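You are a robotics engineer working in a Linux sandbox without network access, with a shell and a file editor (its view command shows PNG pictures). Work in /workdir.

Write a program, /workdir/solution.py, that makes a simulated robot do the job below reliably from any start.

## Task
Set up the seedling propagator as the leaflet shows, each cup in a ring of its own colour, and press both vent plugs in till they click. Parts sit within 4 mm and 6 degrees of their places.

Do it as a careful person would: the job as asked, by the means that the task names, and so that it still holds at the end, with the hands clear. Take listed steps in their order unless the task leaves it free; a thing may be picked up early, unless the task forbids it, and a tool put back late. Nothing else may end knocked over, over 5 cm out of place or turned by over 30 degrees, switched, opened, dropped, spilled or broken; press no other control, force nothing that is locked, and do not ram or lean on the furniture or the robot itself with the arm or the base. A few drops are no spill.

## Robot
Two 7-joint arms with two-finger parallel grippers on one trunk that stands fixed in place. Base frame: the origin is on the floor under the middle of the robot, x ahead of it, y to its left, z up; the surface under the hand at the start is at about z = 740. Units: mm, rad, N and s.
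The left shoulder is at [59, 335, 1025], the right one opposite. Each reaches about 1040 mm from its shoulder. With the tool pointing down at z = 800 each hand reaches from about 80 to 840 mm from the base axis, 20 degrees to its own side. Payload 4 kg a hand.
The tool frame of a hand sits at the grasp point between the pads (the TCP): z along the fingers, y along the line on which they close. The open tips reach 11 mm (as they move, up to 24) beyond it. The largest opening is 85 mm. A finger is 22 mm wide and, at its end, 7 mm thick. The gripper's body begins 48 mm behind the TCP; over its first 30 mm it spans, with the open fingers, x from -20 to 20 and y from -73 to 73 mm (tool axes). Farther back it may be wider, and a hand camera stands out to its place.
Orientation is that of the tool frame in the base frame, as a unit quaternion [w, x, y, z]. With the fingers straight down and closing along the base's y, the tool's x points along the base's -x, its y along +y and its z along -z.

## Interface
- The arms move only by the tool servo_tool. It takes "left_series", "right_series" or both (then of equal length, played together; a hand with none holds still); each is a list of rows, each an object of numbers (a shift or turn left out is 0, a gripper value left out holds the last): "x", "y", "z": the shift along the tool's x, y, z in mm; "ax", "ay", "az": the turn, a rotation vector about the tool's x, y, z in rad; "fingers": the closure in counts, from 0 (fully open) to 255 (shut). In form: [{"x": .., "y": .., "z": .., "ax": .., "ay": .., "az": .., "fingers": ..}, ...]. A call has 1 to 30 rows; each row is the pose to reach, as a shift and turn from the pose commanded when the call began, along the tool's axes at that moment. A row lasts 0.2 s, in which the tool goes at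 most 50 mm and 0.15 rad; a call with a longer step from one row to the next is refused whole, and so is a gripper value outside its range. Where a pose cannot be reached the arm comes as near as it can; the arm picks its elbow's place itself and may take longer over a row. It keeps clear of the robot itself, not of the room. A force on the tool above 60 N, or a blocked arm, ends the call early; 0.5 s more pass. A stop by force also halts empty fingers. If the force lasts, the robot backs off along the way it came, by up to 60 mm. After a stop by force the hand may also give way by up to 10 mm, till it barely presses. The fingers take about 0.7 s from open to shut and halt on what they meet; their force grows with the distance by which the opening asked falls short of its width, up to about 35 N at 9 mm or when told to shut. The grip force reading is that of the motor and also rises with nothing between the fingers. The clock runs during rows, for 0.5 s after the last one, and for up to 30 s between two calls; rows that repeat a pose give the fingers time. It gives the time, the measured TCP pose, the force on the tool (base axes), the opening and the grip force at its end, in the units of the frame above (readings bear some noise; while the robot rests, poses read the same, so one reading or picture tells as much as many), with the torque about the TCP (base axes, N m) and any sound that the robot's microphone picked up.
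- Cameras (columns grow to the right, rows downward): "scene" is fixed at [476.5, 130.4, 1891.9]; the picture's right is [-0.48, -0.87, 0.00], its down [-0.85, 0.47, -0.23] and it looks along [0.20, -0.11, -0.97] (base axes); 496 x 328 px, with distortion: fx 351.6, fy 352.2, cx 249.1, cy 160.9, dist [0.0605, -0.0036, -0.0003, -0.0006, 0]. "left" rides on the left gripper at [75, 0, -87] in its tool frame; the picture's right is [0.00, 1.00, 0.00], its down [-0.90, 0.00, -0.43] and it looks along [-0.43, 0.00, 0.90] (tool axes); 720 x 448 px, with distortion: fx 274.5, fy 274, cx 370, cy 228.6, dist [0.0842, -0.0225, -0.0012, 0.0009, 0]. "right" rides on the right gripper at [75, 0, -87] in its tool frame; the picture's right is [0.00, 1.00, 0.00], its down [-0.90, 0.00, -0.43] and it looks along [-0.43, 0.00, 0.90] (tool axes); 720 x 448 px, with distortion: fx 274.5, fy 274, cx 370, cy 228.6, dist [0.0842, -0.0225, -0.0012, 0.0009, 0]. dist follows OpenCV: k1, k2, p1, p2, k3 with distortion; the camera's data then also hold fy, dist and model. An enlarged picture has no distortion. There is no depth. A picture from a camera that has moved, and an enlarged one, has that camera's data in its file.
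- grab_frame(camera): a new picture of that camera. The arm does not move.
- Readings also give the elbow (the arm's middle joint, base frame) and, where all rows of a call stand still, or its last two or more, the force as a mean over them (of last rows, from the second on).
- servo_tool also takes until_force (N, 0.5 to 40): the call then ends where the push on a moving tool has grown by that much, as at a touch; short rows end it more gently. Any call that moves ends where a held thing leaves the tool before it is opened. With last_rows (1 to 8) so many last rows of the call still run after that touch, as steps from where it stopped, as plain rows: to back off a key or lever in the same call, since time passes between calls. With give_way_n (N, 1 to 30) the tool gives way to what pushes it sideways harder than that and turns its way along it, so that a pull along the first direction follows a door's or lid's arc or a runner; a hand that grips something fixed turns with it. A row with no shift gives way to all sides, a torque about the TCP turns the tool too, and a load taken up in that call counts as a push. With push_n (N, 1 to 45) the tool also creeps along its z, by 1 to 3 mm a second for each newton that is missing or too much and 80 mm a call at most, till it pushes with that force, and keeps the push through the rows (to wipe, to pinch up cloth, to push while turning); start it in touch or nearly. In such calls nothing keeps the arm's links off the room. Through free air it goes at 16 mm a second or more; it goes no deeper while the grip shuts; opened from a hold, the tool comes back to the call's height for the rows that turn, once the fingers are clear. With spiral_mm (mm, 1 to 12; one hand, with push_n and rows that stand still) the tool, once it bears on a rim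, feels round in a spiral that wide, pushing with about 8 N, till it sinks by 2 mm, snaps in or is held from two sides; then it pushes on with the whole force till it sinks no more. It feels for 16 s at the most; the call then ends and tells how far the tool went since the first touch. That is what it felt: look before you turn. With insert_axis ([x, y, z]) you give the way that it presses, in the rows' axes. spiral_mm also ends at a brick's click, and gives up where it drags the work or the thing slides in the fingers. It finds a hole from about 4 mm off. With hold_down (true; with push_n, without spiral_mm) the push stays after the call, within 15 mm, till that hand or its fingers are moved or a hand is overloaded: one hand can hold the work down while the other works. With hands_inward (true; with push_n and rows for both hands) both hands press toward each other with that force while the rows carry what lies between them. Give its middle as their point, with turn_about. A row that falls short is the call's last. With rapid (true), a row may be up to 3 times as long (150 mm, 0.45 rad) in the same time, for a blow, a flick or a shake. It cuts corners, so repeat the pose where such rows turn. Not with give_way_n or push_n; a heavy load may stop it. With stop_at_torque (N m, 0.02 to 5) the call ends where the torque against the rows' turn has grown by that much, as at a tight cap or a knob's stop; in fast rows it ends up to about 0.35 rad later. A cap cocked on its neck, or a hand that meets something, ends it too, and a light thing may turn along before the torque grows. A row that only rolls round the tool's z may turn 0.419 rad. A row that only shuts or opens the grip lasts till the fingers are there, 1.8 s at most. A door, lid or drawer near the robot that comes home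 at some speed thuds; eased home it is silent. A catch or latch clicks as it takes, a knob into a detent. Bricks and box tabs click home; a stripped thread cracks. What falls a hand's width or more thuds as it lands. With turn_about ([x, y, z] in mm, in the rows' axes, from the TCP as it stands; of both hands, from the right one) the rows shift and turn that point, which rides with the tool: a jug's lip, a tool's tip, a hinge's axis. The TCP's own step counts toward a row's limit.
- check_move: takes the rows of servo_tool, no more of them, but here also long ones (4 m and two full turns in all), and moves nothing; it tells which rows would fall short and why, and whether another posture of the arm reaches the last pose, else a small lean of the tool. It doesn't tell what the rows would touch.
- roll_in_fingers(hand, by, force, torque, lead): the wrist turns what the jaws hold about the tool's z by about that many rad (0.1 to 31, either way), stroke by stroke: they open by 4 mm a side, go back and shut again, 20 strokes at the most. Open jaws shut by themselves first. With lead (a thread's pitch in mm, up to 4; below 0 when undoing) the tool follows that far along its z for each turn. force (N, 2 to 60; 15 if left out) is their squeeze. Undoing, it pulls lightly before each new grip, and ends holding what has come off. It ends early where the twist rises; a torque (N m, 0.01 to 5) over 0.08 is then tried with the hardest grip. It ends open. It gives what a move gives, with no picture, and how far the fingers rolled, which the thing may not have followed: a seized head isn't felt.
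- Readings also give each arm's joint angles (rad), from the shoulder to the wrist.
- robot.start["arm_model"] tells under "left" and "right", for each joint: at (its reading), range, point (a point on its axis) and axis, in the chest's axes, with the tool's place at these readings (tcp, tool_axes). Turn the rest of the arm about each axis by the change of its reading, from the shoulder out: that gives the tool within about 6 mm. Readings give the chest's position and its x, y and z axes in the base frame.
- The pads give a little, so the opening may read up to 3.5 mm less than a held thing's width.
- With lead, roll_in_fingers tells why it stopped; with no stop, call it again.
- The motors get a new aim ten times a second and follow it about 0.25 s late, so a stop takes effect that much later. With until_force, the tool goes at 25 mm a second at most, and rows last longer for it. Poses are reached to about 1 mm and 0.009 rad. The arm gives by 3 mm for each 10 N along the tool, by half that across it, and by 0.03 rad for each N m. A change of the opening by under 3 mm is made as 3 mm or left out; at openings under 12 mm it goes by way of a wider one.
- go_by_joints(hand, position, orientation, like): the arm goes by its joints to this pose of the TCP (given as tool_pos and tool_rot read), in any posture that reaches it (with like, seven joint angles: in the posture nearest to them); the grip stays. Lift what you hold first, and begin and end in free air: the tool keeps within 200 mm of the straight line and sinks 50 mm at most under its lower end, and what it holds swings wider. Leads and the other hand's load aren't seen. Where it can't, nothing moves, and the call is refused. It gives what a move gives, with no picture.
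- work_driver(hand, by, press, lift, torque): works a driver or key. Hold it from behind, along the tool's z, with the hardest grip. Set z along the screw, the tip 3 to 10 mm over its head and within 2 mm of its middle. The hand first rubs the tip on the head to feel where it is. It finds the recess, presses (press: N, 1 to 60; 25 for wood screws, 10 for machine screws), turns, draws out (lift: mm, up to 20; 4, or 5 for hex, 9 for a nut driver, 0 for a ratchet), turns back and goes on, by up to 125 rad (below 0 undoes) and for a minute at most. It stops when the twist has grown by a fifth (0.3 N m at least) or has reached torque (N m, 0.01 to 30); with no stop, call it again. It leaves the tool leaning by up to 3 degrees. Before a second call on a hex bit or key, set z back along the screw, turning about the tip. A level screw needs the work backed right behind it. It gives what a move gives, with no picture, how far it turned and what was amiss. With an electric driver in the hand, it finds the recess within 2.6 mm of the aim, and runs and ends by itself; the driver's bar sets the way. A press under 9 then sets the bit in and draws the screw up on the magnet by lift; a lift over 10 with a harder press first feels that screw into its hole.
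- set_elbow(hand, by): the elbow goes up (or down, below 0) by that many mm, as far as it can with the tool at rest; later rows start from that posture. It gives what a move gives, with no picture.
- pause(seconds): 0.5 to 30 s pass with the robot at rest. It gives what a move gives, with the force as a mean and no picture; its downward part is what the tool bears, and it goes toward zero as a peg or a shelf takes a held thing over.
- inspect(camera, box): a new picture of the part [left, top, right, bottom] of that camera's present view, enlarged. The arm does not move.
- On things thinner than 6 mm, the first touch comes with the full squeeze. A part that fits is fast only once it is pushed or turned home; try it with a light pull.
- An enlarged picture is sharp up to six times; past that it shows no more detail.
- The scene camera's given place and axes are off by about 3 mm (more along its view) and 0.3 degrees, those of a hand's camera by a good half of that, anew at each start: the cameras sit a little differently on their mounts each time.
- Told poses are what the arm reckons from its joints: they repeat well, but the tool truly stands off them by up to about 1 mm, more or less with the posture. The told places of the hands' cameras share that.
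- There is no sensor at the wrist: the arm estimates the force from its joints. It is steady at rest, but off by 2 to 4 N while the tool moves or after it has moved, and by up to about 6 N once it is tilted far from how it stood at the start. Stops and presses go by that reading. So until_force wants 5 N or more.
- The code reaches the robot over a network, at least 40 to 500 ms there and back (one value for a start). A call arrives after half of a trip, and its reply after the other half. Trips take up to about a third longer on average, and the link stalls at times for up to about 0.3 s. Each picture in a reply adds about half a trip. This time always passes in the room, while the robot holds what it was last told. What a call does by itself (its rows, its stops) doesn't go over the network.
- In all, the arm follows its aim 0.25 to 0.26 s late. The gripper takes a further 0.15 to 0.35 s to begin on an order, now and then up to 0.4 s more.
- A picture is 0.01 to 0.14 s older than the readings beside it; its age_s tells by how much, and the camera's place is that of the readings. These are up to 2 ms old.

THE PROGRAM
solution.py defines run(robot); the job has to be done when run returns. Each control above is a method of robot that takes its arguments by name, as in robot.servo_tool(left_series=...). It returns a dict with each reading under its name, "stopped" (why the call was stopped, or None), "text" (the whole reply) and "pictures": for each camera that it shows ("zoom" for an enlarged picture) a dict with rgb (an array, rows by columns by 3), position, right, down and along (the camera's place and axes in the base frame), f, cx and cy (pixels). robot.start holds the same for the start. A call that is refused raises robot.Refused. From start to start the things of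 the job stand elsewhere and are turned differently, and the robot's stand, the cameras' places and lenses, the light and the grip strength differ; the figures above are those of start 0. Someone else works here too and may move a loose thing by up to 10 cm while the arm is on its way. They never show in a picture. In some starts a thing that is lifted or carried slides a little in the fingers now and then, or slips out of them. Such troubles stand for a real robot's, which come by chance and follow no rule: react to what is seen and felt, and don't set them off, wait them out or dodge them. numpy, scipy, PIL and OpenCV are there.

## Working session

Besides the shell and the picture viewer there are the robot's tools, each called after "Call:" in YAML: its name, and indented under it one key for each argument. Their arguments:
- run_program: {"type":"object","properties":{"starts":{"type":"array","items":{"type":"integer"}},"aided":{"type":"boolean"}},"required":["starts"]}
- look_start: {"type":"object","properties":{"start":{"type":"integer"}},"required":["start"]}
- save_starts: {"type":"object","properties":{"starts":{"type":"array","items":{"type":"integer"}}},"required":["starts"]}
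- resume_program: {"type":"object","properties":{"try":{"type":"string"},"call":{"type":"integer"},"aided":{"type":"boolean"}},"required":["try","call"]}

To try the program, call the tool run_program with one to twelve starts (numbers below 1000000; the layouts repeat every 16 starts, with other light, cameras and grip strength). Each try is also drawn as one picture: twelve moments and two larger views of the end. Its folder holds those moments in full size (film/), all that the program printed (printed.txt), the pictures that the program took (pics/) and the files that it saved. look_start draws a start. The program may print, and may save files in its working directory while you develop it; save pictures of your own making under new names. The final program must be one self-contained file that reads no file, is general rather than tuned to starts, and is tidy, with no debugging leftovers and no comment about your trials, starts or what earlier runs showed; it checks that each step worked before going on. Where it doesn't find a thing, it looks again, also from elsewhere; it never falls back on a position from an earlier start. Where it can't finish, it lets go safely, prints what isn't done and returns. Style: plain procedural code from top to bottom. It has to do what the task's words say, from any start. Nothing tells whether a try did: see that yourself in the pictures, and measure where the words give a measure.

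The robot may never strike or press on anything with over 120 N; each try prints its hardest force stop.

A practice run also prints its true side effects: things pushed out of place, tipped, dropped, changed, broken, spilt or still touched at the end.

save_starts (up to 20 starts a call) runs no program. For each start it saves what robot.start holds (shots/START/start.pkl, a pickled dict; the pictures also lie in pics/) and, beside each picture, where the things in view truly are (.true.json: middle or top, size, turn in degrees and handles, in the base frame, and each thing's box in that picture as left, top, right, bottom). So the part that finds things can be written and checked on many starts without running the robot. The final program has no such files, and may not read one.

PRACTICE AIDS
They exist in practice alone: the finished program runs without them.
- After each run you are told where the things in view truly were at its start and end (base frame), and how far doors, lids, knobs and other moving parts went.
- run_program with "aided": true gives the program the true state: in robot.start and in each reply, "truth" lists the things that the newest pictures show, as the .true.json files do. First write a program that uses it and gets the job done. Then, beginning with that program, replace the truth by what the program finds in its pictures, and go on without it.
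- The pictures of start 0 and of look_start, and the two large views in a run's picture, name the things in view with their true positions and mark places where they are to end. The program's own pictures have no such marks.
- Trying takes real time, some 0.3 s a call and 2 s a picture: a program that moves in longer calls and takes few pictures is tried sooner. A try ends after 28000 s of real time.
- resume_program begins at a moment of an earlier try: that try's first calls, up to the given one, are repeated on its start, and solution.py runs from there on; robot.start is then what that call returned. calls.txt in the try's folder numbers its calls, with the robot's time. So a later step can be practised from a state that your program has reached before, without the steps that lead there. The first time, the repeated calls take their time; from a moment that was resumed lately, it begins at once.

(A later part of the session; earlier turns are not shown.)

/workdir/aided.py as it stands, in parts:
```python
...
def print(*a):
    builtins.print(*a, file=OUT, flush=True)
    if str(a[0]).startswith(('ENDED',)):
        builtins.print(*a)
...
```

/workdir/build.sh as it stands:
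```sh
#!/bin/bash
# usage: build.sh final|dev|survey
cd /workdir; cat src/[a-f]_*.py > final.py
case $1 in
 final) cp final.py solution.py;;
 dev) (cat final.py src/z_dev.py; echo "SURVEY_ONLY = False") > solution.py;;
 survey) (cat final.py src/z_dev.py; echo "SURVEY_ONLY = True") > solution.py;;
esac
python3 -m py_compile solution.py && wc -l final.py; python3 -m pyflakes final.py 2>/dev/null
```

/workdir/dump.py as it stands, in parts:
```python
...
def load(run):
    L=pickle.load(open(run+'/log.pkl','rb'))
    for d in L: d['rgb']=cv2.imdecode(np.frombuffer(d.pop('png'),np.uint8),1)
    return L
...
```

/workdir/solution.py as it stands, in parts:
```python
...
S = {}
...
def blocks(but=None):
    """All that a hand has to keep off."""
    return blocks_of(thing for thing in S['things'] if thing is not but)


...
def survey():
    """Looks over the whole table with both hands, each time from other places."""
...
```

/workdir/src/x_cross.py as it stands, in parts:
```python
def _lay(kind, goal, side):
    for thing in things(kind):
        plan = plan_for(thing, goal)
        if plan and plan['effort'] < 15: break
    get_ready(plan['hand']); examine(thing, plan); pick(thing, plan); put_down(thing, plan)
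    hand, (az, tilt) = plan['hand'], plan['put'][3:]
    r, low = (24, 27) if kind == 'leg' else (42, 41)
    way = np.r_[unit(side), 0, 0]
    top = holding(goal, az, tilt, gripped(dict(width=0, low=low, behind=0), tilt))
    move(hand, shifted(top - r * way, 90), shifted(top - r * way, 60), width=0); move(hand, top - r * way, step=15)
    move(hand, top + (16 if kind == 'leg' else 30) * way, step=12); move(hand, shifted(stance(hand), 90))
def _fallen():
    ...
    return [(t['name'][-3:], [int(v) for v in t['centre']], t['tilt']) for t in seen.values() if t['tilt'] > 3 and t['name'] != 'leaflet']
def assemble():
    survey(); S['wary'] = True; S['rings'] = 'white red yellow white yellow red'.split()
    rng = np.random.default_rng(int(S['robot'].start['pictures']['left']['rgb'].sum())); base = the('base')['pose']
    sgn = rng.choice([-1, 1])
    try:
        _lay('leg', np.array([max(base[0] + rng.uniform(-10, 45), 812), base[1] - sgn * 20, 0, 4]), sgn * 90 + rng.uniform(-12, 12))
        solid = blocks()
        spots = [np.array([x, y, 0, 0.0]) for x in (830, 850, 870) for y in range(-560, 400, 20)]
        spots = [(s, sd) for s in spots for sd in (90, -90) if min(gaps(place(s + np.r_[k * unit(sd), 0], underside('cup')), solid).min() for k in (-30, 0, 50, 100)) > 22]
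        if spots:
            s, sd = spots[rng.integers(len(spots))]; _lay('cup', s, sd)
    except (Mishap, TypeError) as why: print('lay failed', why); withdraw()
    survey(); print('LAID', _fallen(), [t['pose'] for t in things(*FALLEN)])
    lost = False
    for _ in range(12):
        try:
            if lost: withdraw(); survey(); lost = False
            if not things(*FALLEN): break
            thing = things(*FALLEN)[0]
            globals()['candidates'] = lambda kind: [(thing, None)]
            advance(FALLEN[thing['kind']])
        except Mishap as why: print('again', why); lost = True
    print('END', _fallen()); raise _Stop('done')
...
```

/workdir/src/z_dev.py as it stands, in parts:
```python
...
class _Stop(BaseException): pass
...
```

Call:
run_program:
  starts: [384,387,390,393,396,399]
  aided: true

```text
start 384: the program ran to its end; ended at 129 s after 54 calls; force stops 0; side effects: none; picture: runs/053_start384/film.png
truly, at the start (base frame, mm): deck leg middle [535.0, -5.0, 762.0], turned -88.0 degrees; deck leg middle [555.0, 201.0, 762.0], turned -133.0 degrees; deck leg middle [564.0, 299.0, 762.0], turned -104.0 degrees; deck leg middle [572.0, 421.0, 762.0], turned -180.0 degrees; cup deck middle [803.0, -324.0, 756.0], turned -87.0 degrees; red seedling cup middle [597.0, -274.0, 782.0], turned -106.0 degrees; white seedling cup middle [605.0, -71.0, 782.0], turned -7.0 degrees; yellow seedling cup middle [654.0, -455.0, 782.0], turned -37.0 degrees; yellow seedling cup middle [616.0, 3.0, 782.0], turned 62.0 degrees; white seedling cup middle [608.0, -201.0, 782.0], turned 110.0 degrees; red seedling cup middle [647.0, -350.0, 782.0], turned 90.0 degrees; clear dome middle [763.0, 273.0, 805.0], turned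 -96.0 degrees; vent plug middle [541.0, -169.0, 749.0], turned 12.0 degrees; vent plug middle [570.0, 104.0, 749.0], turned 96.0 degrees
truly, at the end (base frame, mm): deck leg middle [535.0, -5.0, 762.0], turned -88.0 degrees; deck leg middle [555.0, 201.0, 762.0], turned -133.0 degrees; deck leg middle [564.0, 299.0, 762.0], turned -104.0 degrees; deck leg middle [806.0, -38.0, 766.0], turned 122.0 degrees; cup deck middle [803.0, -324.0, 756.0], turned -87.0 degrees; red seedling cup middle [597.0, -274.0, 782.0], turned -106.0 degrees; white seedling cup middle [605.0, -71.0, 782.0], turned -7.0 degrees; yellow seedling cup middle [654.0, -455.0, 782.0], turned -37.0 degrees; yellow seedling cup middle [616.0, 3.0, 782.0], turned 62.0 degrees; white seedling cup middle [608.0, -201.0, 782.0], turned 110.0 degrees; red seedling cup middle [647.0, -350.0, 782.0], turned 90.0 degrees; clear dome middle [763.0, 273.0, 805.0], turned -96.0 degrees; vent plug middle [541.0, -169.0, 749.0], turned 12.0 degrees; vent plug middle [570.0, 104.0, 749.0], turned 96.0 degrees; propagator base middle [773.0, -45.0, 755.0], turned -90.0 degrees
t129 LAID [] []
t129 END []
t129 STOP done
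t129 calls 54 elbow-wall 291 lens {'l': 0.995, 'r': 1.001} cpu 72

start 387: the program ran to its end; ended at 532 s after 187 calls; force stops 0; side effects: none; picture: runs/053_start387/film.png
truly, at the start (base frame, mm): deck leg middle [634.0, 153.0, 762.0], turned -123.0 degrees; deck leg middle [602.0, 363.0, 762.0], turned 19.0 degrees; deck leg middle [647.0, 340.0, 762.0], turned 30.0 degrees; deck leg middle [503.0, 172.0, 762.0], turned -98.0 degrees; cup deck middle [871.0, -390.0, 756.0], turned 46.0 degrees; red seedling cup middle [572.0, -3.0, 782.0], turned -105.0 degrees; white seedling cup middle [563.0, -257.0, 782.0], turned 75.0 degrees; yellow seedling cup middle [619.0, -374.0, 782.0], turned -63.0 degrees; yellow seedling cup middle [736.0, -201.0, 782.0], turned 159.0 degrees; white seedling cup middle [633.0, -82.0, 782.0], turned 90.0 degrees; red seedling cup middle [652.0, -193.0, 782.0], turned -27.0 degrees; clear dome middle [790.0, 328.0, 805.0], turned -87.0 degrees; vent plug middle [565.0, 122.0, 749.0], turned -17.0 degrees; vent plug middle [576.0, -125.0, 749.0], turned -119.0 degrees; propagator base middle [773.0, 5.0, 755.0], turned -90.0 degrees
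truly, at the end (base frame, mm): deck leg middle [632.0, 279.0, 763.0], turned -22.0 degrees; deck leg middle [602.0, 363.0, 762.0], turned 19.0 degrees; deck leg middle [647.0, 340.0, 762.0], turned 30.0 degrees; deck leg middle [503.0, 172.0, 762.0], turned -98.0 degrees; cup deck middle [871.0, -390.0, 756.0], turned 46.0 degrees; red seedling cup middle [572.0, -3.0, 782.0], turned -105.0 degrees; white seedling cup middle [563.0, -257.0, 782.0], turned 75.0 degrees; yellow seedling cup middle [619.0, -374.0, 782.0], turned -63.0 degrees; yellow seedling cup middle [736.0, -201.0, 782.0], turned 159.0 degrees; white seedling cup middle [633.0, -82.0, 782.0], turned 90.0 degrees; red seedling cup middle [652.0, -193.0, 782.0], turned -27.0 degrees; clear dome middle [790.0, 328.0, 805.0], turned -87.0 degrees; vent plug middle [565.0, 122.0, 749.0], turned -17.0 degrees; vent plug middle [576.0, -125.0, 749.0], turned -119.0 degrees; propagator base middle [773.0, 5.0, 755.0], turned -90.0 degrees
t138 LAID [('leg', [811, -14, 753], 97)] [array([810. , -12.5, 270. ,   4. ])]
t186 pick fallen leg [812.5 -15.  270.    4. ] skew 20 w 14.9
t276 pick fallen leg [630. 460.  84.   0.] skew None w 14.9
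t288 again the left hand did not get through: it fell short
t383 pick fallen leg [630. 460.  84.   0.] skew None w 14.9
t396 again the left hand did not get through: it fell short
t489 pick fallen leg [627.5 457.5  84.    0. ] skew None w 14.9
t531 END []
t531 STOP done
t531 calls 187 elbow-wall 276 lens {'l': 0.999, 'r': 1.009} cpu 229

start 390: the program ran to its end; ended at 321 s after 114 calls; force stops 0; side effects: none; picture: runs/053_start390/film.png
truly, at the start (base frame, mm): deck leg middle [715.0, 264.0, 762.0], turned -85.0 degrees; deck leg middle [685.0, 101.0, 762.0], turned -65.0 degrees; deck leg middle [731.0, 87.0, 762.0], turned -111.0 degrees; deck leg middle [537.0, 213.0, 762.0], turned 68.0 degrees; cup deck middle [917.0, -500.0, 756.0], turned -85.0 degrees; red seedling cup middle [717.0, -332.0, 782.0], turned 148.0 degrees; white seedling cup middle [592.0, -333.0, 782.0], turned 178.0 degrees; yellow seedling cup middle [676.0, -635.0, 782.0], turned -151.0 degrees; yellow seedling cup middle [607.0, -431.0, 782.0], turned 65.0 degrees; white seedling cup middle [604.0, -118.0, 782.0], turned 15.0 degrees; red seedling cup middle [723.0, -440.0, 782.0], turned -106.0 degrees; clear dome middle [908.0, 230.0, 805.0], turned -178.0 degrees; vent plug middle [636.0, -51.0, 749.0], turned 117.0 degrees; vent plug middle [647.0, -213.0, 749.0], turned -108.0 degrees
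truly, at the end (base frame, mm): deck leg middle [715.0, 264.0, 762.0], turned -85.0 degrees; deck leg middle [685.0, 101.0, 762.0], turned -65.0 degrees; deck leg middle [731.0, 87.0, 762.0], turned -111.0 degrees; deck leg middle [570.0, 222.0, 763.0], turned 157.0 degrees; cup deck middle [917.0, -500.0, 756.0], turned -85.0 degrees; red seedling cup middle [717.0, -332.0, 782.0], turned 148.0 degrees; white seedling cup middle [592.0, -333.0, 782.0], turned 178.0 degrees; yellow seedling cup middle [676.0, -635.0, 782.0], turned -151.0 degrees; yellow seedling cup middle [607.0, -431.0, 782.0], turned 65.0 degrees; white seedling cup middle [604.0, -118.0, 782.0], turned 15.0 degrees; red seedling cup middle [723.0, -440.0, 782.0], turned -106.0 degrees; clear dome middle [908.0, 230.0, 805.0], turned -178.0 degrees; vent plug middle [636.0, -51.0, 749.0], turned 117.0 degrees; vent plug middle [647.0, -213.0, 749.0], turned -108.0 degrees; propagator base middle [773.0, -145.0, 755.0], turned -90.0 degrees
t129 LAID [('leg', [819, -122, 753], 97)] [array([ 820., -120.,   90.,    4.])]
t177 pick fallen leg [ 820.  -122.5   84.     4. ] skew 20 w 14.7
t272 pick fallen leg [570. 100. 156.   0.] skew None w 14.7
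t320 END []
t320 STOP done
t320 calls 114 elbow-wall 354 lens {'l': 0.998, 'r': 1.004} cpu 141

start 393: the program ran to its end; ended at 125 s after 56 calls; force stops 0; side effects: none; picture: runs/053_start393/film.png
truly, at the start (base frame, mm): deck leg middle [671.0, 174.0, 762.0], turned 106.0 degrees; deck leg middle [679.0, 300.0, 762.0], turned 83.0 degrees; deck leg middle [632.0, 215.0, 762.0], turned -4.0 degrees; deck leg middle [582.0, 97.0, 762.0], turned -132.0 degrees; cup deck middle [872.0, -285.0, 756.0], turned -102.0 degrees; red seedling cup middle [716.0, -384.0, 782.0], turned -55.0 degrees; white seedling cup middle [651.0, 87.0, 782.0], turned -62.0 degrees; yellow seedling cup middle [608.0, -384.0, 782.0], turned 7.0 degrees; yellow seedling cup middle [715.0, -263.0, 782.0], turned -38.0 degrees; white seedling cup middle [615.0, -245.0, 782.0], turned -89.0 degrees; red seedling cup middle [641.0, -50.0, 782.0], turned -178.0 degrees; clear dome middle [835.0, 325.0, 805.0], turned 75.0 degrees; vent plug middle [604.0, 12.0, 749.0], turned -16.0 degrees; vent plug middle [674.0, -166.0, 749.0], turned 166.0 degrees
truly, at the end (base frame, mm): deck leg middle [671.0, 174.0, 762.0], turned 106.0 degrees; deck leg middle [679.0, 300.0, 762.0], turned 83.0 degrees; deck leg middle [632.0, 215.0, 762.0], turned -4.0 degrees; deck leg middle [820.0, 0.0, 766.0], turned -127.0 degrees; cup deck middle [872.0, -285.0, 756.0], turned -102.0 degrees; red seedling cup middle [716.0, -384.0, 782.0], turned -55.0 degrees; white seedling cup middle [651.0, 87.0, 782.0], turned -62.0 degrees; yellow seedling cup middle [608.0, -384.0, 782.0], turned 7.0 degrees; yellow seedling cup middle [715.0, -263.0, 782.0], turned -38.0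 degrees; white seedling cup middle [615.0, -245.0, 782.0], turned -89.0 degrees; red seedling cup middle [641.0, -50.0, 782.0], turned -178.0 degrees; clear dome middle [835.0, 325.0, 805.0], turned 75.0 degrees; vent plug middle [604.0, 12.0, 749.0], turned -16.0 degrees; vent plug middle [674.0, -166.0, 749.0], turned 166.0 degrees; propagator base middle [823.0, 5.0, 755.0], turned -90.0 degrees
t125 LAID [] []
t125 END []
t125 STOP done
t125 calls 56 elbow-wall 272 lens {'l': 0.996, 'r': 1.005} cpu 68

start 396: the program ran to its end; ended at 321 s after 109 calls; force stops 0; side effects: none; picture: runs/053_start396/film.png
truly, at the start (base frame, mm): deck leg middle [531.0, -295.0, 762.0], turned 166.0 degrees; deck leg middle [547.0, 242.0, 762.0], turned 11.0 degrees; deck leg middle [599.0, 127.0, 762.0], turned 166.0 degrees; deck leg middle [624.0, 308.0, 762.0], turned 117.0 degrees; cup deck middle [813.0, -420.0, 756.0], turned -90.0 degrees; red seedling cup middle [615.0, -364.0, 782.0], turned -13.0 degrees; white seedling cup middle [544.0, -585.0, 782.0], turned -84.0 degrees; yellow seedling cup middle [677.0, -562.0, 782.0], turned -57.0 degrees; yellow seedling cup middle [627.0, -469.0, 782.0], turned 6.0 degrees; white seedling cup middle [627.0, -279.0, 782.0], turned -143.0 degrees; red seedling cup middle [533.0, -367.0, 782.0], turned 147.0 degrees; clear dome middle [805.0, 226.0, 805.0], turned -95.0 degrees; vent plug middle [563.0, -208.0, 749.0], turned 114.0 degrees; vent plug middle [610.0, 31.0, 749.0], turned 82.0 degrees; propagator base middle [773.0, -145.0, 755.0], turned -90.0 degrees
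truly, at the end (base frame, mm): deck leg middle [606.0, 218.0, 763.0], turned -92.0 degrees; deck leg middle [547.0, 242.0, 762.0], turned 11.0 degrees; deck leg middle [599.0, 127.0, 762.0], turned 166.0 degrees; deck leg middle [624.0, 308.0, 762.0], turned 117.0 degrees; cup deck middle [813.0, -420.0, 756.0], turned -90.0 degrees; red seedling cup middle [615.0, -364.0, 782.0], turned -13.0 degrees; white seedling cup middle [544.0, -585.0, 782.0], turned -84.0 degrees; yellow seedling cup middle [677.0, -562.0, 782.0], turned -57.0 degrees; yellow seedling cup middle [627.0, -469.0, 782.0], turned 6.0 degrees; white seedling cup middle [627.0, -279.0, 782.0], turned -143.0 degrees; red seedling cup middle [533.0, -367.0, 782.0], turned 147.0 degrees; clear dome middle [805.0, 226.0, 805.0], turned -95.0 degrees; vent plug middle [563.0, -208.0, 749.0], turned 114.0 degrees; vent plug middle [610.0, 31.0, 749.0], turned 82.0 degrees; propagator base middle [773.0, -145.0, 755.0], turned -90.0 degrees
t134 LAID [('leg', [817, -122, 753], 97)] [array([ 820., -120.,  105.,    4.])]
t183 pick fallen leg [ 820.  -122.5   96.     4. ] skew 20 w 15.0
t279 pick fallen leg [577.5 -17.5 156.    0. ] skew None w 15.0
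t320 END []
t320 STOP done
t320 calls 109 elbow-wall 440 lens {'l': 0.999, 'r': 0.998} cpu 146

start 399: the program ran to its end; ended at 285 s after 109 calls; force stops 0; side effects: none; picture: runs/053_start399/film.png
truly, at the start (base frame, mm): deck leg middle [661.0, 330.0, 762.0], turned 168.0 degrees; deck leg middle [624.0, 85.0, 762.0], turned 66.0 degrees; deck leg middle [646.0, 137.0, 762.0], turned 72.0 degrees; deck leg middle [541.0, 123.0, 762.0], turned 127.0 degrees; cup deck middle [829.0, -325.0, 756.0], turned -88.0 degrees; red seedling cup middle [534.0, -345.0, 782.0], turned -56.0 degrees; white seedling cup middle [626.0, -491.0, 782.0], turned -141.0 degrees; yellow seedling cup middle [671.0, -410.0, 782.0], turned 50.0 degrees; yellow seedling cup middle [610.0, -39.0, 782.0], turned 56.0 degrees; white seedling cup middle [655.0, -245.0, 782.0], turned -103.0 degrees; red seedling cup middle [599.0, -150.0, 782.0], turned -117.0 degrees; clear dome middle [817.0, 305.0, 805.0], turned -90.0 degrees; vent plug middle [539.0, 255.0, 749.0], turned 79.0 degrees; vent plug middle [597.0, -216.0, 749.0], turned -2.0 degrees; propagator base middle [773.0, -45.0, 755.0], turned -90.0 degrees
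truly, at the end (base frame, mm): deck leg middle [661.0, 330.0, 762.0], turned 168.0 degrees; deck leg middle [569.0, 349.0, 763.0], turned 157.0 degrees; deck leg middle [646.0, 137.0, 762.0], turned 72.0 degrees; deck leg middle [541.0, 123.0, 762.0], turned 127.0 degrees; cup deck middle [829.0, -325.0, 756.0], turned -88.0 degrees; red seedling cup middle [534.0, -345.0, 782.0], turned -56.0 degrees; white seedling cup middle [626.0, -491.0, 782.0], turned -141.0 degrees; yellow seedling cup middle [671.0, -410.0, 782.0], turned 50.0 degrees; yellow seedling cup middle [610.0, -39.0, 782.0], turned 56.0 degrees; white seedling cup middle [655.0, -245.0, 782.0], turned -103.0 degrees; red seedling cup middle [599.0, -150.0, 782.0], turned -117.0 degrees; clear dome middle [817.0, 305.0, 805.0], turned -90.0 degrees; vent plug middle [539.0, 255.0, 749.0], turned 79.0 degrees; vent plug middle [597.0, -216.0, 749.0], turned -2.0 degrees; propagator base middle [773.0, -45.0, 755.0], turned -90.0 degrees
t124 LAID [('leg', [792, -29, 753], 97)] [array([790., -25., 120.,   4.])]
t169 pick fallen leg [792.5 -25.  120.    4. ] skew 0 w 14.7
t249 pick fallen leg [632.5 412.5 180.    0. ] skew None w 14.7
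t285 END []
t285 STOP done
t285 calls 109 elbow-wall 316 lens {'l': 1.0, 'r': 0.996} cpu 140
```

```bash
cd /workdir; cp solution_final_049.py solution.py
```

```text
(no output)
```

```bash
cd /workdir; grep -n "PLAN\|PRINT" runs/053_start387/log.txt | cut -c1-170; grep -B8 -m1 "fell short" runs/053_start387/log.txt | cut -c1-190; python3 -c "
import pickle;d=pickle.load(open('shots/0/start.pkl','rb'));print(d['arm_model']['left']['range'])"
```

```text
93:PLAN leg [635.  157.5   0.    0. ] -> [812.   27.5   0.    4. ] effort 0.1 left [-15.6  35. ] [-20.7  35. ] 15 0.4s
138:PRINT LAID [('leg', [811, -14, 753], 97)] [array([810. , -12.5, 270. ,   4. ])]
139:PLAN fallen leg [810.  -12.5 270.    4. ] -> [627.5 465.   80.    0. ] effort 15.9 left [-70.  40.] [80. 40.] 15 11.3s
151:PRINT pick fallen leg [812.5 -15.  270.    4. ] skew 20 w 14.9
177:PLAN fallen leg [630.  467.5  90.    0. ] -> [660. 195.   0.   0.] effort 2.2 left [ 90. -30.] [-12.  67.] 15 0.2s
188:PRINT pick fallen leg [630. 460.  84.   0.] skew None w 14.9
194:PRINT again the left hand did not get through: it fell short
225:PLAN fallen leg [632.5 465.   90.    0. ] -> [637.5 282.5   0.    0. ] effort 4.2 left [ 90. -30.] [-4.7 67. ] 15 0.2s
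236:PRINT pick fallen leg [630. 460.  84.   0.] skew None w 14.9
242:PRINT again the left hand did not get through: it fell short
271:PLAN fallen leg [630. 465.  90.   0.] -> [630. 280.   0.   0.] effort 6.2 left [ 90. -30.] [-5. 67.] 15 0.3s
282:PRINT pick fallen leg [627.5 457.5  84.    0. ] skew None w 14.9
307:PRINT END []
308:PRINT STOP done
309:PRINT calls 187 elbow-wall 276 lens {'l': 0.999, 'r': 1.009} cpu 229
  #95 275 pick/pick/fingers l [631.9, 467.1, 773.1] F[0.9, 1.8, 4.1] w14.9 el[459, 390, 1144] q[-0.1, 1.3, 0.9, 1.0, -1.2, 1.7, -0.5]  
  #96 276 pick/pick/move l [630.6, 465.8, 795.1] F[-0.7, 1.7, -0.1] w14.9 el[456, 387, 1154] q[-0.1, 1.2, 0.9, 1.0, -1.2, 1.7, -0.6]  
PRINT pick fallen leg [630. 460.  84.   0.] skew None w 14.9
SLID deck leg 281.5 tool frame [-0.7  0.1 -0.6] world [-0.8 -0.4  0.1] tilt 24 at [635.0, 444.0, 862.0]
  #97 282 put_down/travel/move l [619.5, 438.4, 876.7] F[-2.2, -0.3, -0.6] w14.9 el[287, 266, 1373] q[0.3, 0.6, 0.6, 2.0, -1.4, 0.2, 1.1]  
SLID deck leg 286.8 tool frame [ 0.7 -0.4  0.1] world [0.5 0.4 0.6] tilt 9 at [657.0, 194.0, 793.0]
  #98 287 put_down/travel/move l [635.2, 198.3, 795.8] F[-3.5, 0.7, 0.1] w14.9 el[253, -37, 949] q[1.1, 1.7, 1.3, 2.3, -3.1, 1.4, 1.6]  
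  #99 288 put_down/feel_down/feel_down/move l [635.6, 199.3, 787.1] F[-2.8, 0.0, -0.1] w14.9 el[206, 0, 810] q[1.2, 2.1, 1.6, 2.3, -3.1, 1.4, 1.1]  [('left hand out of reach, approached as f
PRINT again the left hand did not get through: it fell short
[[-3.05433, 3.05433], [-2.19911, 2.19911], [-3.05433, 3.05433], [0.03491, 2.53073], [-3.05433, 3.05433], [-2.04204, 2.04204], [-3.05433, 3.05433]]
```

```bash
cd /workdir; python3 - <<'E'
s=open('src/x_cross.py').read()
a=s.index("    survey(); S['wary'] = True"); b=s.index("        solid = blocks()")
s=s[:a]+'''    global advance
    _adv = advance
    def advance(kind):
        if kind == 'cup': raise _Stop('cup')
        return _adv(kind)
    try: _assemble()
    except _Stop: pass
    advance = _adv; S['wary'] = True
    rng = np.random.default_rng(int(S['robot'].start['pictures']['left']['rgb'].sum()))
    try:
'''+s[b:]
s=s.replace("def assemble():","_assemble = assemble\ndef assemble():").replace("(830, 850, 870)","(820, 850, 880)").replace("30 if","30 if").replace("(16 if kind == 'leg' else 30) * way, step=12","(16 if kind == 'leg' else 32) * way, step=22").replace("(42, 41)","(42, 43)")
open('src/x_cross2.py','w').write(s)
E
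./build.sh dev; cat src/x_cross2.py >> solution.py; python3 -m py_compile solution.py
```

```text
1379 final.py
```

Call:
run_program:
  starts: [1028,386,389,391,394]
  aided: true

```text
start 1028: the program ran to its end; ended at 644 s after 314 calls; force stops 0; side effects: none; picture: runs/054_start1028/film.png
truly, at the start (base frame, mm): deck leg middle [573.0, -174.0, 762.0], turned 50.0 degrees; deck leg middle [727.0, 70.0, 762.0], turned -167.0 degrees; deck leg middle [664.0, -51.0, 762.0], turned -14.0 degrees; deck leg middle [607.0, 45.0, 762.0], turned -58.0 degrees; cup deck middle [849.0, -394.0, 756.0], turned 89.0 degrees; red seedling cup middle [683.0, -503.0, 782.0], turned -66.0 degrees; white seedling cup middle [706.0, -412.0, 782.0], turned -111.0 degrees; yellow seedling cup middle [647.0, -129.0, 782.0], turned 114.0 degrees; yellow seedling cup middle [671.0, -207.0, 782.0], turned -68.0 degrees; white seedling cup middle [670.0, -321.0, 782.0], turned 88.0 degrees; red seedling cup middle [609.0, -399.0, 782.0], turned 11.0 degrees; clear dome middle [804.0, 270.0, 805.0], turned -68.0 degrees; vent plug middle [611.0, -269.0, 749.0], turned -26.0 degrees; vent plug middle [628.0, 184.0, 749.0], turned -158.0 degrees
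truly, at the end (base frame, mm): deck leg middle [755.0, -192.0, 766.0], turned 35.0 degrees; deck leg middle [757.0, 6.0, 766.0], turned 128.0 degrees; deck leg middle [881.0, -193.0, 766.0], turned -20.0 degrees; deck leg middle [883.0, 5.0, 766.0], turned -50.0 degrees; cup deck middle [820.0, -94.0, 794.0], turned 89.0 degrees; red seedling cup middle [683.0, -503.0, 782.0], turned -66.0 degrees; white seedling cup middle [685.0, 128.0, 782.0], turned -142.0 degrees; yellow seedling cup middle [627.0, -35.0, 782.0], turned 111.0 degrees; yellow seedling cup middle [671.0, -207.0, 782.0], turned -68.0 degrees; white seedling cup middle [669.0, -321.0, 782.0], turned 88.0 degrees; red seedling cup middle [609.0, -399.0, 782.0], turned 11.0 degrees; clear dome middle [804.0, 270.0, 805.0], turned -68.0 degrees; vent plug middle [611.0, -269.0, 749.0], turned -26.0 degrees; vent plug middle [628.0, 184.0, 749.0], turned -158.0 degrees; propagator base middle [819.0, -94.0, 755.0], turned -90.0 degrees
t221 Looking again, as a cup has been moved
t366 lay failed the right hand did not get through: stopped in row 5 (right hand): the held thing left the tool; the commanded pose is now the measured one
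t396 LAID [('cup', [708, -337, 764], 77)] [array([ 710., -340.,   90.,    0.])]
t526 pick fallen cup [ 757.5 -360.    54.     0. ] skew 0 w 44.8
t609 pick fallen cup [650.  85.  84.   0.] skew None w 44.8
t644 END []
t644 STOP done
t644 calls 314 elbow-wall 167 lens {'l': 1.005, 'r': 0.995} cpu 234

start 386: the program ran to its end; ended at 367 s after 216 calls; force stops 0; side effects: none; picture: runs/054_start386/film.png
truly, at the start (base frame, mm): deck leg middle [642.0, 162.0, 762.0], turned 152.0 degrees; deck leg middle [596.0, 456.0, 762.0], turned 114.0 degrees; deck leg middle [624.0, 279.0, 762.0], turned 155.0 degrees; deck leg middle [595.0, 112.0, 762.0], turned -45.0 degrees; cup deck middle [913.0, -286.0, 756.0], turned -113.0 degrees; red seedling cup middle [713.0, -363.0, 782.0], turned -168.0 degrees; white seedling cup middle [630.0, -413.0, 782.0], turned -12.0 degrees; yellow seedling cup middle [563.0, -160.0, 782.0], turned 131.0 degrees; yellow seedling cup middle [581.0, -272.0, 782.0], turned -172.0 degrees; white seedling cup middle [630.0, -41.0, 782.0], turned -164.0 degrees; red seedling cup middle [722.0, -203.0, 782.0], turned 122.0 degrees; clear dome middle [764.0, 322.0, 805.0], turned -91.0 degrees; vent plug middle [538.0, 236.0, 749.0], turned 80.0 degrees; vent plug middle [569.0, -21.0, 749.0], turned 16.0 degrees
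truly, at the end (base frame, mm): deck leg middle [833.0, -95.0, 766.0], turned 120.0 degrees; deck leg middle [707.0, 102.0, 766.0], turned 113.0 degrees; deck leg middle [833.0, 103.0, 766.0], turned 158.0 degrees; deck leg middle [707.0, -96.0, 766.0], turned -36.0 degrees; cup deck middle [770.0, 3.0, 794.0], turned -90.0 degrees; red seedling cup middle [713.0, -363.0, 782.0], turned -168.0 degrees; white seedling cup middle [818.0, -258.0, 782.0], turned -10.0 degrees; yellow seedling cup middle [563.0, -160.0, 782.0], turned 131.0 degrees; yellow seedling cup middle [581.0, -272.0, 782.0], turned -172.0 degrees; white seedling cup middle [630.0, -41.0, 782.0], turned -164.0 degrees; red seedling cup middle [722.0, -203.0, 782.0], turned 122.0 degrees; clear dome middle [764.0, 322.0, 805.0], turned -91.0 degrees; vent plug middle [538.0, 236.0, 749.0], turned 80.0 degrees; vent plug middle [569.0, -21.0, 749.0], turned 16.0 degrees; propagator base middle [770.0, 3.0, 755.0], turned -90.0 degrees
t367 LAID [] []
t367 END []
t367 STOP done
t367 calls 216 elbow-wall 170 lens {'l': 1.011, 'r': 0.991} cpu 106

start 389: the program ran to its end; ended at 311 s after 161 calls; force stops 0; side effects: none; picture: runs/054_start389/film.png
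truly, at the start (base frame, mm): deck leg middle [573.0, 32.0, 762.0], turned -1.0 degrees; deck leg middle [604.0, 313.0, 762.0], turned -76.0 degrees; deck leg middle [687.0, 441.0, 762.0], turned 138.0 degrees; deck leg middle [628.0, 239.0, 762.0], turned -123.0 degrees; cup deck middle [812.0, -338.0, 756.0], turned -86.0 degrees; red seedling cup middle [652.0, -226.0, 782.0], turned -88.0 degrees; white seedling cup middle [669.0, -303.0, 782.0], turned -144.0 degrees; yellow seedling cup middle [538.0, -261.0, 782.0], turned -127.0 degrees; yellow seedling cup middle [601.0, -458.0, 782.0], turned 156.0 degrees; white seedling cup middle [529.0, -362.0, 782.0], turned 27.0 degrees; red seedling cup middle [606.0, -83.0, 782.0], turned -125.0 degrees; clear dome middle [939.0, 301.0, 805.0], turned -172.0 degrees; vent plug middle [577.0, -181.0, 749.0], turned 75.0 degrees; vent plug middle [712.0, 142.0, 749.0], turned 143.0 degrees
truly, at the end (base frame, mm): deck leg middle [835.0, -144.0, 766.0], turned -23.0 degrees; deck leg middle [836.0, 54.0, 766.0], turned -63.0 degrees; deck leg middle [710.0, 55.0, 766.0], turned 137.0 degrees; deck leg middle [709.0, -144.0, 766.0], turned -129.0 degrees; cup deck middle [772.0, -45.0, 794.0], turned -90.0 degrees; red seedling cup middle [652.0, -226.0, 782.0], turned -88.0 degrees; white seedling cup middle [669.0, -303.0, 782.0], turned -144.0 degrees; yellow seedling cup middle [538.0, -261.0, 782.0], turned -127.0 degrees; yellow seedling cup middle [601.0, -458.0, 782.0], turned 156.0 degrees; white seedling cup middle [851.0, -480.0, 782.0], turned 14.0 degrees; red seedling cup middle [606.0, -83.0, 782.0], turned -125.0 degrees; clear dome middle [939.0, 301.0, 805.0], turned -172.0 degrees; vent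 plug middle [577.0, -181.0, 749.0], turned 75.0 degrees; vent plug middle [712.0, 142.0, 749.0], turned 143.0 degrees; propagator base middle [773.0, -44.0, 755.0], turned -90.0 degrees
t311 LAID [] []
t311 END []
t311 STOP done
t311 calls 161 elbow-wall 161 lens {'l': 1.004, 'r': 1.0} cpu 106

start 391: the program ran to its end; ended at 357 s after 184 calls; force stops 0; side effects: none; picture: runs/054_start391/film.png
truly, at the start (base frame, mm): deck leg middle [655.0, 290.0, 762.0], turned 28.0 degrees; deck leg middle [592.0, -39.0, 762.0], turned -129.0 degrees; deck leg middle [677.0, -2.0, 762.0], turned -81.0 degrees; deck leg middle [569.0, 153.0, 762.0], turned -140.0 degrees; cup deck middle [908.0, -483.0, 756.0], turned -163.0 degrees; red seedling cup middle [634.0, -153.0, 782.0], turned 150.0 degrees; white seedling cup middle [669.0, -251.0, 782.0], turned 43.0 degrees; yellow seedling cup middle [597.0, -476.0, 782.0], turned 117.0 degrees; yellow seedling cup middle [767.0, -292.0, 782.0], turned -1.0 degrees; white seedling cup middle [621.0, -353.0, 782.0], turned -61.0 degrees; red seedling cup middle [701.0, -388.0, 782.0], turned -132.0 degrees; clear dome middle [867.0, 274.0, 805.0], turned 15.0 degrees; vent plug middle [706.0, 74.0, 749.0], turned 66.0 degrees; vent plug middle [699.0, 122.0, 749.0], turned -1.0 degrees
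truly, at the end (base frame, mm): deck leg middle [760.0, 2.0, 766.0], turned 38.0 degrees; deck leg middle [885.0, -197.0, 766.0], turned -167.0 degrees; deck leg middle [758.0, -196.0, 766.0], turned -106.0 degrees; deck leg middle [886.0, 1.0, 766.0], turned -131.0 degrees; cup deck middle [822.0, -97.0, 794.0], turned -90.0 degrees; red seedling cup middle [634.0, -153.0, 782.0], turned 150.0 degrees; white seedling cup middle [669.0, -251.0, 782.0], turned 43.0 degrees; yellow seedling cup middle [597.0, -476.0, 782.0], turned 117.0 degrees; yellow seedling cup middle [767.0, -292.0, 782.0], turned -1.0 degrees; white seedling cup middle [821.0, -517.0, 782.0], turned -70.0 degrees; red seedling cup middle [701.0, -388.0, 782.0], turned -132.0 degrees; clear dome middle [867.0, 274.0, 805.0], turned 15.0 degrees; vent plug middle [706.0, 74.0, 749.0], turned 66.0 degrees; vent plug middle [699.0, 122.0, 749.0], turned -1.0 degrees; propagator base middle [822.0, -97.0, 755.0], turned -91.0 degrees
t357 LAID [] []
t357 END []
t357 STOP done
t357 calls 184 elbow-wall 175 lens {'l': 1.002, 'r': 1.0} cpu 111

start 394: the program ran to its end; ended at 311 s after 171 calls; force stops 0; side effects: none; picture: runs/054_start394/film.png
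truly, at the start (base frame, mm): deck leg middle [647.0, 240.0, 762.0], turned 32.0 degrees; deck leg middle [548.0, 417.0, 762.0], turned 134.0 degrees; deck leg middle [641.0, 310.0, 762.0], turned -104.0 degrees; deck leg middle [588.0, 237.0, 762.0], turned -147.0 degrees; cup deck middle [732.0, -217.0, 756.0], turned -79.0 degrees; red seedling cup middle [581.0, -272.0, 782.0], turned -147.0 degrees; white seedling cup middle [543.0, 46.0, 782.0], turned 60.0 degrees; yellow seedling cup middle [820.0, -403.0, 782.0], turned -2.0 degrees; yellow seedling cup middle [627.0, -35.0, 782.0], turned -169.0 degrees; white seedling cup middle [613.0, 30.0, 782.0], turned 176.0 degrees; red seedling cup middle [568.0, -182.0, 782.0], turned -174.0 degrees; clear dome middle [841.0, 433.0, 805.0], turned -151.0 degrees; vent plug middle [626.0, 143.0, 749.0], turned 143.0 degrees; vent plug middle [543.0, -64.0, 749.0], turned 59.0 degrees; propagator base middle [773.0, 55.0, 755.0], turned -90.0 degrees
truly, at the end (base frame, mm): deck leg middle [709.0, -44.0, 766.0], turned -48.0 degrees; deck leg middle [710.0, 154.0, 766.0], turned 131.0 degrees; deck leg middle [836.0, 154.0, 766.0], turned -94.0 degrees; deck leg middle [835.0, -44.0, 766.0], turned 178.0 degrees; cup deck middle [773.0, 55.0, 794.0], turned -90.0 degrees; red seedling cup middle [581.0, -272.0, 782.0], turned -147.0 degrees; white seedling cup middle [819.0, -281.0, 782.0], turned 32.0 degrees; yellow seedling cup middle [820.0, -403.0, 782.0], turned -2.0 degrees; yellow seedling cup middle [627.0, -35.0, 782.0], turned -169.0 degrees; white seedling cup middle [613.0, 30.0, 782.0], turned 176.0 degrees; red seedling cup middle [568.0, -182.0, 782.0], turned -174.0 degrees; clear dome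 middle [841.0, 433.0, 805.0], turned -151.0 degrees; vent plug middle [626.0, 143.0, 749.0], turned 143.0 degrees; vent plug middle [543.0, -64.0, 749.0], turned 59.0 degrees; propagator base middle [773.0, 55.0, 755.0], turned -90.0 degrees
t311 LAID [] []
t311 END []
t311 STOP done
t311 calls 171 elbow-wall 184 lens {'l': 0.999, 'r': 1.003} cpu 105
```

```bash
cd /workdir; cp solution_final_049.py solution.py; grep -A28 "left \[-30" runs/054_start1028/log.txt | grep "PLAN\|socket\|FELT" | cut -c1-150 | head
```

```text
PLAN leg [665. -50.   0.   0.] -> [ 887.6 -190.3  -89.5    4. ] effort 8.0 left [-30.1  65. ] [-40.6  65. ] 15 0.3s
    FELT10 short 0.2 miss [-0.2  0.5] 
    fit socket 0.56 [ 884.1 -194.   -89.7    0. ] err [-0.4 -0.   0.   0. ] tilt 0
    FELT10 short -0.0 miss [0.9 0.7] leg true off [-0.5  3. ] yaw 0 z 17 tilt 0
```

```bash
cd /workdir; grep -A50 "left \[-30" runs/054_start1028/log.txt | cut -c1-200 | sed -n 10,48p; grep -n "PLAN roll\|PLAN fallen\|PRINT" runs/054_start1028/log.txt | cut -c1-150
```

```text
    fit leg 0.41 [665.  -52.4   0.    0. ] err [ 1.  -1.4  0.   0. ] tilt 0
    EXAMINED True leg None [665.  -52.4   0.    0. ] 0.88
  #44 114 pick/pick/move l [646.4, -41.0, 813.0] F[-2.3, 0.0, -0.5] w38.0 el[402, 209, 1238] q[0.4, 1.0, -0.3, 1.9, -0.1, -1.0, 0.3]  
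  #45 117 pick/feel_down/feel_down/move l [646.2, -41.1, 777.5] F[-2.8, -0.4, -0.6] w38.0 el[418, 201, 1204] q[0.4, 1.1, -0.3, 1.9, -0.1, -1.0, 0.3]  
    FELT10 short 0.2 miss [-0.2  0.5] 
  #46 pic 11 pick/pick/look
    fit leg 0.34 [665.1 -52.5   0.    0. ] err [ 1.1 -1.5  0.   0. ] tilt 0
  #47 118 pick/pick/fingers l [646.2, -41.3, 777.7] F[-2.8, -0.6, -0.4] w14.8 el[417, 201, 1205] q[0.4, 1.1, -0.3, 1.9, -0.1, -1.0, 0.3]  
  #48 119 pick/pick/move l [646.9, -41.6, 802.4] F[-2.7, 0.3, 0.4] w14.8 el[407, 206, 1228] q[0.4, 1.1, -0.3, 1.9, -0.1, -1.0, 0.3]  
  #49 122 aim/hover/travel/move l [808.9, -123.1, 831.9] F[-3.4, -1.0, -0.2] w14.8 el[446, 244, 1168] q[0.2, 1.2, -0.5, 1.2, 0.2, -0.3, 0.4]  
  #50 pic 12 aim/look
    fit leg 0.49 [ 825.6 -138.1  -11.    54.2] err [ 0.6 -2.1  0.   0.2] tilt 0
    fit base 0.68 [822.2 -96.7 -89.7   0.8] err [ 0.2 -1.7  0.3  0.8] tilt 0
    fit base 0.68 [822.2 -96.7 -89.7   0.8] err [ 0.2 -1.7  0.3  0.8] tilt 0
    fit socket 0.56 [ 884.1 -194.   -89.7    0. ] err [-0.4 -0.   0.   0. ] tilt 0
  #51 124 lower/move l [866.3, -179.9, 831.1] F[-3.5, 0.2, -0.5] w14.8 el[450, 194, 1106] q[0.3, 1.4, -0.5, 0.8, 0.2, -0.1, 0.4]  
  #52 127 lower/feel_down/feel_down/move l [868.3, -178.4, 793.7] F[-2.4, -0.5, 1.7] w14.8 el[456, 196, 1073] q[0.3, 1.5, -0.5, 0.7, 0.2, -0.1, 0.4]  
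    FELT10 short -0.0 miss [0.9 0.7] leg true off [-0.5  3. ] yaw 0 z 17 tilt 0
  #53 128 seek_seat/touch_down/settle/move l [866.6, -179.4, 793.8] F[-1.8, -0.7, 0.2] w14.8 el[454, 191, 1077] q[0.4, 1.4, -0.5, 0.7, 0.2, -0.1, 0.4]  
  #54 128 seek_seat/touch_down/settle/move l [867.8, -178.5, 794.2] F[-3.3, -0.1, -0.2] w14.8 el[455, 197, 1074] q[0.3, 1.5, -0.5, 0.7, 0.2, -0.1, 0.4]  
  #55 130 seek_seat/touch_down/settle/move l [867.4, -178.9, 794.0] F[-3.0, 0.0, -0.4] w14.8 el[454, 195, 1075] q[0.3, 1.5, -0.5, 0.7, 0.2, -0.1, 0.4]  
  #56 131 touch_down/feel_down/feel_down/move l [868.3, -179.9, 786.9] F[-1.7, -1.0, 2.2] w14.8 el[456, 194, 1067] q[0.3, 1.5, -0.5, 0.7, 0.2, -0.1, 0.4] stopped in row 5 (left hand): the force on the
    FELT3 short 6.2 miss [ 0.9 -0.8] leg true off [-0.5  1. ] yaw 0 z 9 tilt 0
  #57 132 lower/seek_seat/touch_down/move l [866.7, -179.3, 792.9] F[-2.5, -0.5, -0.4] w14.8 el[455, 194, 1075] q[0.3, 1.5, -0.5, 0.7, 0.2, -0.1, 0.4]  
  #58 133 seek_seat/touch_down/settle/move l [865.2, -179.2, 793.8] F[-3.7, -1.2, -0.6] w14.8 el[455, 195, 1077] q[0.3, 1.5, -0.5, 0.7, 0.2, -0.1, 0.4]  
  #59 135 touch_down/feel_down/feel_down/move l [866.9, -179.4, 786.0] F[-2.6, -1.8, 1.6] w14.8 el[456, 194, 1069] q[0.3, 1.5, -0.5, 0.7, 0.2, -0.1, 0.4] stopped in row 5 (left hand): the force on the
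    FELT3 short 5.3 miss [ 1.3 -0.3] leg true off [-0.5  1. ] yaw 0 z 9 tilt 0
  #60 136 lower/seek_seat/touch_down/move l [866.0, -179.1, 793.9] F[-3.0, -1.6, -0.1] w14.8 el[455, 194, 1077] q[0.3, 1.5, -0.5, 0.7, 0.2, -0.1, 0.4]  
  #61 137 seek_seat/touch_down/settle/move l [868.8, -178.7, 793.3] F[-3.7, -0.9, 0.1] w14.8 el[453, 190, 1076] q[0.4, 1.5, -0.5, 0.7, 0.2, -0.1, 0.4]  
  #62 139 touch_down/feel_down/feel_down/move l [870.2, -179.5, 785.9] F[-2.2, -1.1, 1.1] w14.8 el[458, 197, 1063] q[0.3, 1.5, -0.6, 0.7, 0.2, -0.1, 0.4] stopped in row 5 (left hand): the force on the
    FELT3 short 5.2 miss [ 1.  -0.4] leg true off [1.5 1. ] yaw 0 z 9 tilt 0
  #63 140 lower/seek_seat/touch_down/move l [869.6, -179.4, 794.1] F[-3.6, -0.3, -1.3] w14.8 el[456, 195, 1071] q[0.3, 1.5, -0.5, 0.7, 0.2, -0.1, 0.4]  
  #64 141 seek_seat/touch_down/settle/move l [867.7, -177.4, 793.6] F[-2.6, -0.4, -1.0] w14.8 el[454, 195, 1075] q[0.3, 1.5, -0.5, 0.7, 0.2, -0.1, 0.4]  
  #65 142 seek_seat/touch_down/settle/move l [866.6, -176.7, 793.5] F[-2.9, -1.3, 0.3] w14.8 el[456, 198, 1075] q[0.3, 1.5, -0.5, 0.7, 0.2, -0.1, 0.4]  
  #66 143 seek_seat/touch_down/settle/move l [867.5, -178.3, 793.5] F[-2.6, -0.8, 0.3] w14.8 el[455, 195, 1075] q[0.3, 1.5, -0.5, 0.7, 0.2, -0.1, 0.4]  
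  #67 144 touch_down/feel_down/feel_down/move l [868.4, -178.0, 787.3] F[-2.9, -2.2, 3.6] w14.8 el[457, 196, 1067] q[0.3, 1.5, -0.5, 0.7, 0.2, -0.1, 0.4]  
    FELT3 short 6.6 miss [ 1.  -0.7] leg true off [-0.5  2. ] yaw 0 z 10 tilt 0
  #68 146 lower/seek_seat/touch_down/move l [867.7, -177.0, 787.2] F[-3.1, -1.8, 1.7] w14.8 el[457, 198, 1068] q[0.3, 1.5, -0.6, 0.7, 0.2, -0.1, 0.4]  
  #69 146 seek_seat/touch_down/settle/move l [867.5, -180.3, 793.9] F[-2.9, 0.3, -0.4] w14.8 el[454, 189, 1075] q[0.4, 1.5, -0.5, 0.7, 0.2, -0.1, 0.4]  
254:PRINT Looking again, as a cup has been moved
377:PRINT lay failed the right hand did not get through: stopped in row 5 (right hand): the held thing left the tool; the commanded pose is now the me
400:PRINT LAID [('cup', [708, -337, 764], 77)] [array([ 710., -340.,   90.,    0.])]
401:PLAN roll fallen cup [ 710. -340.   90.    0.] [ 1. -0. -0.] effort 31.3 right [-0.4 25. ]
440:PLAN fallen cup [ 760. -360.   60.    0.] -> [652.5  90.   80.    0. ] effort 10.3 right [60. 25.] [80. 25.] 45 8.7s
453:PRINT pick fallen cup [ 757.5 -360.    54.     0. ] skew 0 w 44.8
483:PLAN fallen cup [652.5  92.5  75.    0. ] -> [682.5 125.    0.    0. ] effort 3.0 left [ 75. -20.] [-17.1  57. ] 45 0.4s
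494:PRINT pick fallen cup [650.  85.  84.   0.] skew None w 44.8
519:PRINT END []
520:PRINT STOP done
521:PRINT calls 314 elbow-wall 167 lens {'l': 1.005, 'r': 0.995} cpu 234
```

```bash
cd /workdir; grep -A100 "left \[-30" runs/054_start1028/log.txt | sed -n 48,82p | grep "FELT\|fit\|PLAN\|let_go" | cut -c1-160; cat > src/t63.py <<'E'
import re,glob,numpy as np,collections
D=collections.defaultdict(list)
for f in sorted(glob.glob('/workdir/runs/0[3-5]*/log.txt')):
    cur=[];tilt=None
    for l in open(f).read().split('\n')+['PLAN']:
        m=re.match(r'\s+FELT3 short (\S+) .*\] leg true off \[([^\]]*)\] yaw (\S+) z (\S+) tilt (\S+)',l)
        if m: cur.append(m.groups())
        elif l.startswith('PLAN') or 'let_go' in l:
            if cur: D[tilt].append(len(cur))
            cur=[]
            if '->' in l: b=re.findall(r'\[([^\]]*)\]',l); tilt=(float(b[-1].split()[1]))
for t in sorted(D): print(t,len(D[t]),'mean tries %.2f'%np.mean(D[t]),sorted(D[t])[-5:])
E
python3 src/t63.py; grep -h "^PLAN leg" runs/0[45]*/log.txt | grep " 6[05]\. *\] 15" | cut -c1-130 | sort | uniq | head -20
```

```text
    FELT3 short 5.3 miss [0.7 0.7] leg true off [ 0.5 -1. ] yaw 0 z 9 tilt 0
    FELT3 short 5.7 miss [ 0.8 -0.5] leg true off [-0.5  1. ] yaw 0 z 9 tilt 0
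    FELT3 short 7.5 miss [ 0.6 -0.4] leg true off [ 3.5 -2. ] yaw 0 z 11 tilt 0
    FELT3 short 6.5 miss [ 0.  -0.2] leg true off [ 0.5 -1. ] yaw 0 z 10 tilt 0
    FELT3 short 7.6 miss [ 0.8 -1. ] leg true off [4.5 2. ] yaw 0 z 11 tilt 0
    FELT3 short 7.4 miss [-0.4 -0.1] leg true off [3.5 1. ] yaw 0 z 11 tilt 1
  #90 172 let_go/fingers l [868.7, -179.1, 787.8] F[-2.1, 0.1, -0.2] w23.6 el[456, 194, 1069] q[0.3, 1.5, -0.5, 0.7, 0.2, -0.1, 0.4]  
  #91 174 let_go/move l [868.3, -178.9, 857.9] F[-3.0, 0.4, 0.1] w23.6 el[445, 193, 1126] q[0.4, 1.3, -0.5, 0.8, 0.2, -0.0, 0.3]  
    fit base 0.71 [819.7 -96.1 -90.2  -1.2] err [ 0.7 -2.1 -0.2 -1.2] tilt 0
    fit base 0.18 [921.4 -98.3 -92.9  -1.2] err [102.4  -4.3  -2.9  -1.2] tilt 0
    fit leg 0.60 [ 882.2 -195.6  -90.2    4. ] err [ 1.2 -2.6  0.   0. ] tilt 0
    fit leg 0.60 [ 882.2 -195.6    0.     4. ] err [ 1.2 -2.6  0.   0. ] tilt 0
25.0 2 mean tries 1.00 [1, 1]
30.0 39 mean tries 1.31 [2, 2, 2, 2, 6]
35.0 146 mean tries 1.21 [2, 2, 2, 4, 6]
40.0 1 mean tries 1.00 [1]
45.0 8 mean tries 1.25 [1, 1, 1, 1, 3]
50.0 74 mean tries 1.14 [1, 1, 1, 2, 10]
55.0 27 mean tries 1.33 [2, 2, 2, 2, 6]
60.0 5 mean tries 1.60 [1, 1, 1, 1, 4]
65.0 4 mean tries 9.00 [7, 9, 10, 10]
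PLAN leg [ 530.  -292.5    0.     0. ] -> [ 832.9 -245.5  -90.1    4. ] effort 8.5 left [-49.8  60. ] [-44.9  60. ] 15 0.2s
PLAN leg [ 895.  -197.5    0.     4. ] -> [ 760.  -191.5  -90.     4. ] effort 39.0 left [-40.8  60. ] [-84.7  60. ] 15 0.1s
PLAN leg [ 895.  -197.5    0.     4. ] -> [ 885.  -191.5  -90.     4. ] effort 27.0 left [-40.8  65. ] [-40.7  65. ] 15 0.1s
PLAN leg [ 895.  -197.5    0.     4. ] -> [ 886.6 -191.8  -90.     4. ] effort 26.0 left [-40.8  65. ] [-40.7  65. ] 15 0.1s
PLAN leg [ 897.5 -197.5    0.     4. ] -> [ 885.  -191.5  -90.     4. ] effort 33.6 left [-40.7  65. ] [-40.7  65. ] 15 0.1s
PLAN leg [ 897.5 -197.5    0.     4. ] -> [ 887.5 -191.5  -90.     4. ] effort 27.3 left [-40.7  65. ] [-40.7  65. ] 15 0.1s
PLAN leg [ 897.5 -200.     0.     4. ] -> [ 887.5 -194.   -90.     4. ] effort 29.4 left [-40.8  65. ] [-40.8  65. ] 15 0.1s
PLAN leg [592.5 -37.5   0.    0. ] -> [ 886.6 -191.8  -90.     4. ] effort 14.3 left [-32.2  65. ] [-40.7  65. ] 15 0.2s
PLAN leg [600.  127.5   0.    0. ] -> [ 833.7 -241.4  -89.9    4. ] effort 7.1 left [-19.1  60. ] [-44.7  60. ] 15 0.2s
PLAN leg [665.  -52.5   0.    0. ] -> [ 884.1 -197.4  -89.9    4. ] effort 8.1 left [-30.2  65. ] [-41.1  65. ] 15 0.1s
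PLAN leg [665. -50.   0.   0.] -> [ 887.  -191.6  -89.6    4. ] effort 8.0 left [-30.1  65. ] [-40.7  65. ] 15 0.2s
PLAN leg [665. -50.   0.   0.] -> [ 887.6 -190.3  -89.5    4. ] effort 8.0 left [-30.1  65. ] [-40.6  65. ] 15 0.3s
PLAN leg [670. 175.   0.   0.] -> [892.4 -98.9 -89.1   4. ] effort 6.3 left [-13.4  60. ] [-45.9  60. ] 15 0.1s
PLAN leg [695. 220.   0.   0.] -> [ 832.5 -234.   -90.     4. ] effort 6.8 left [-9.4 60. ] [-44.4  60. ] 15 0.2s
```

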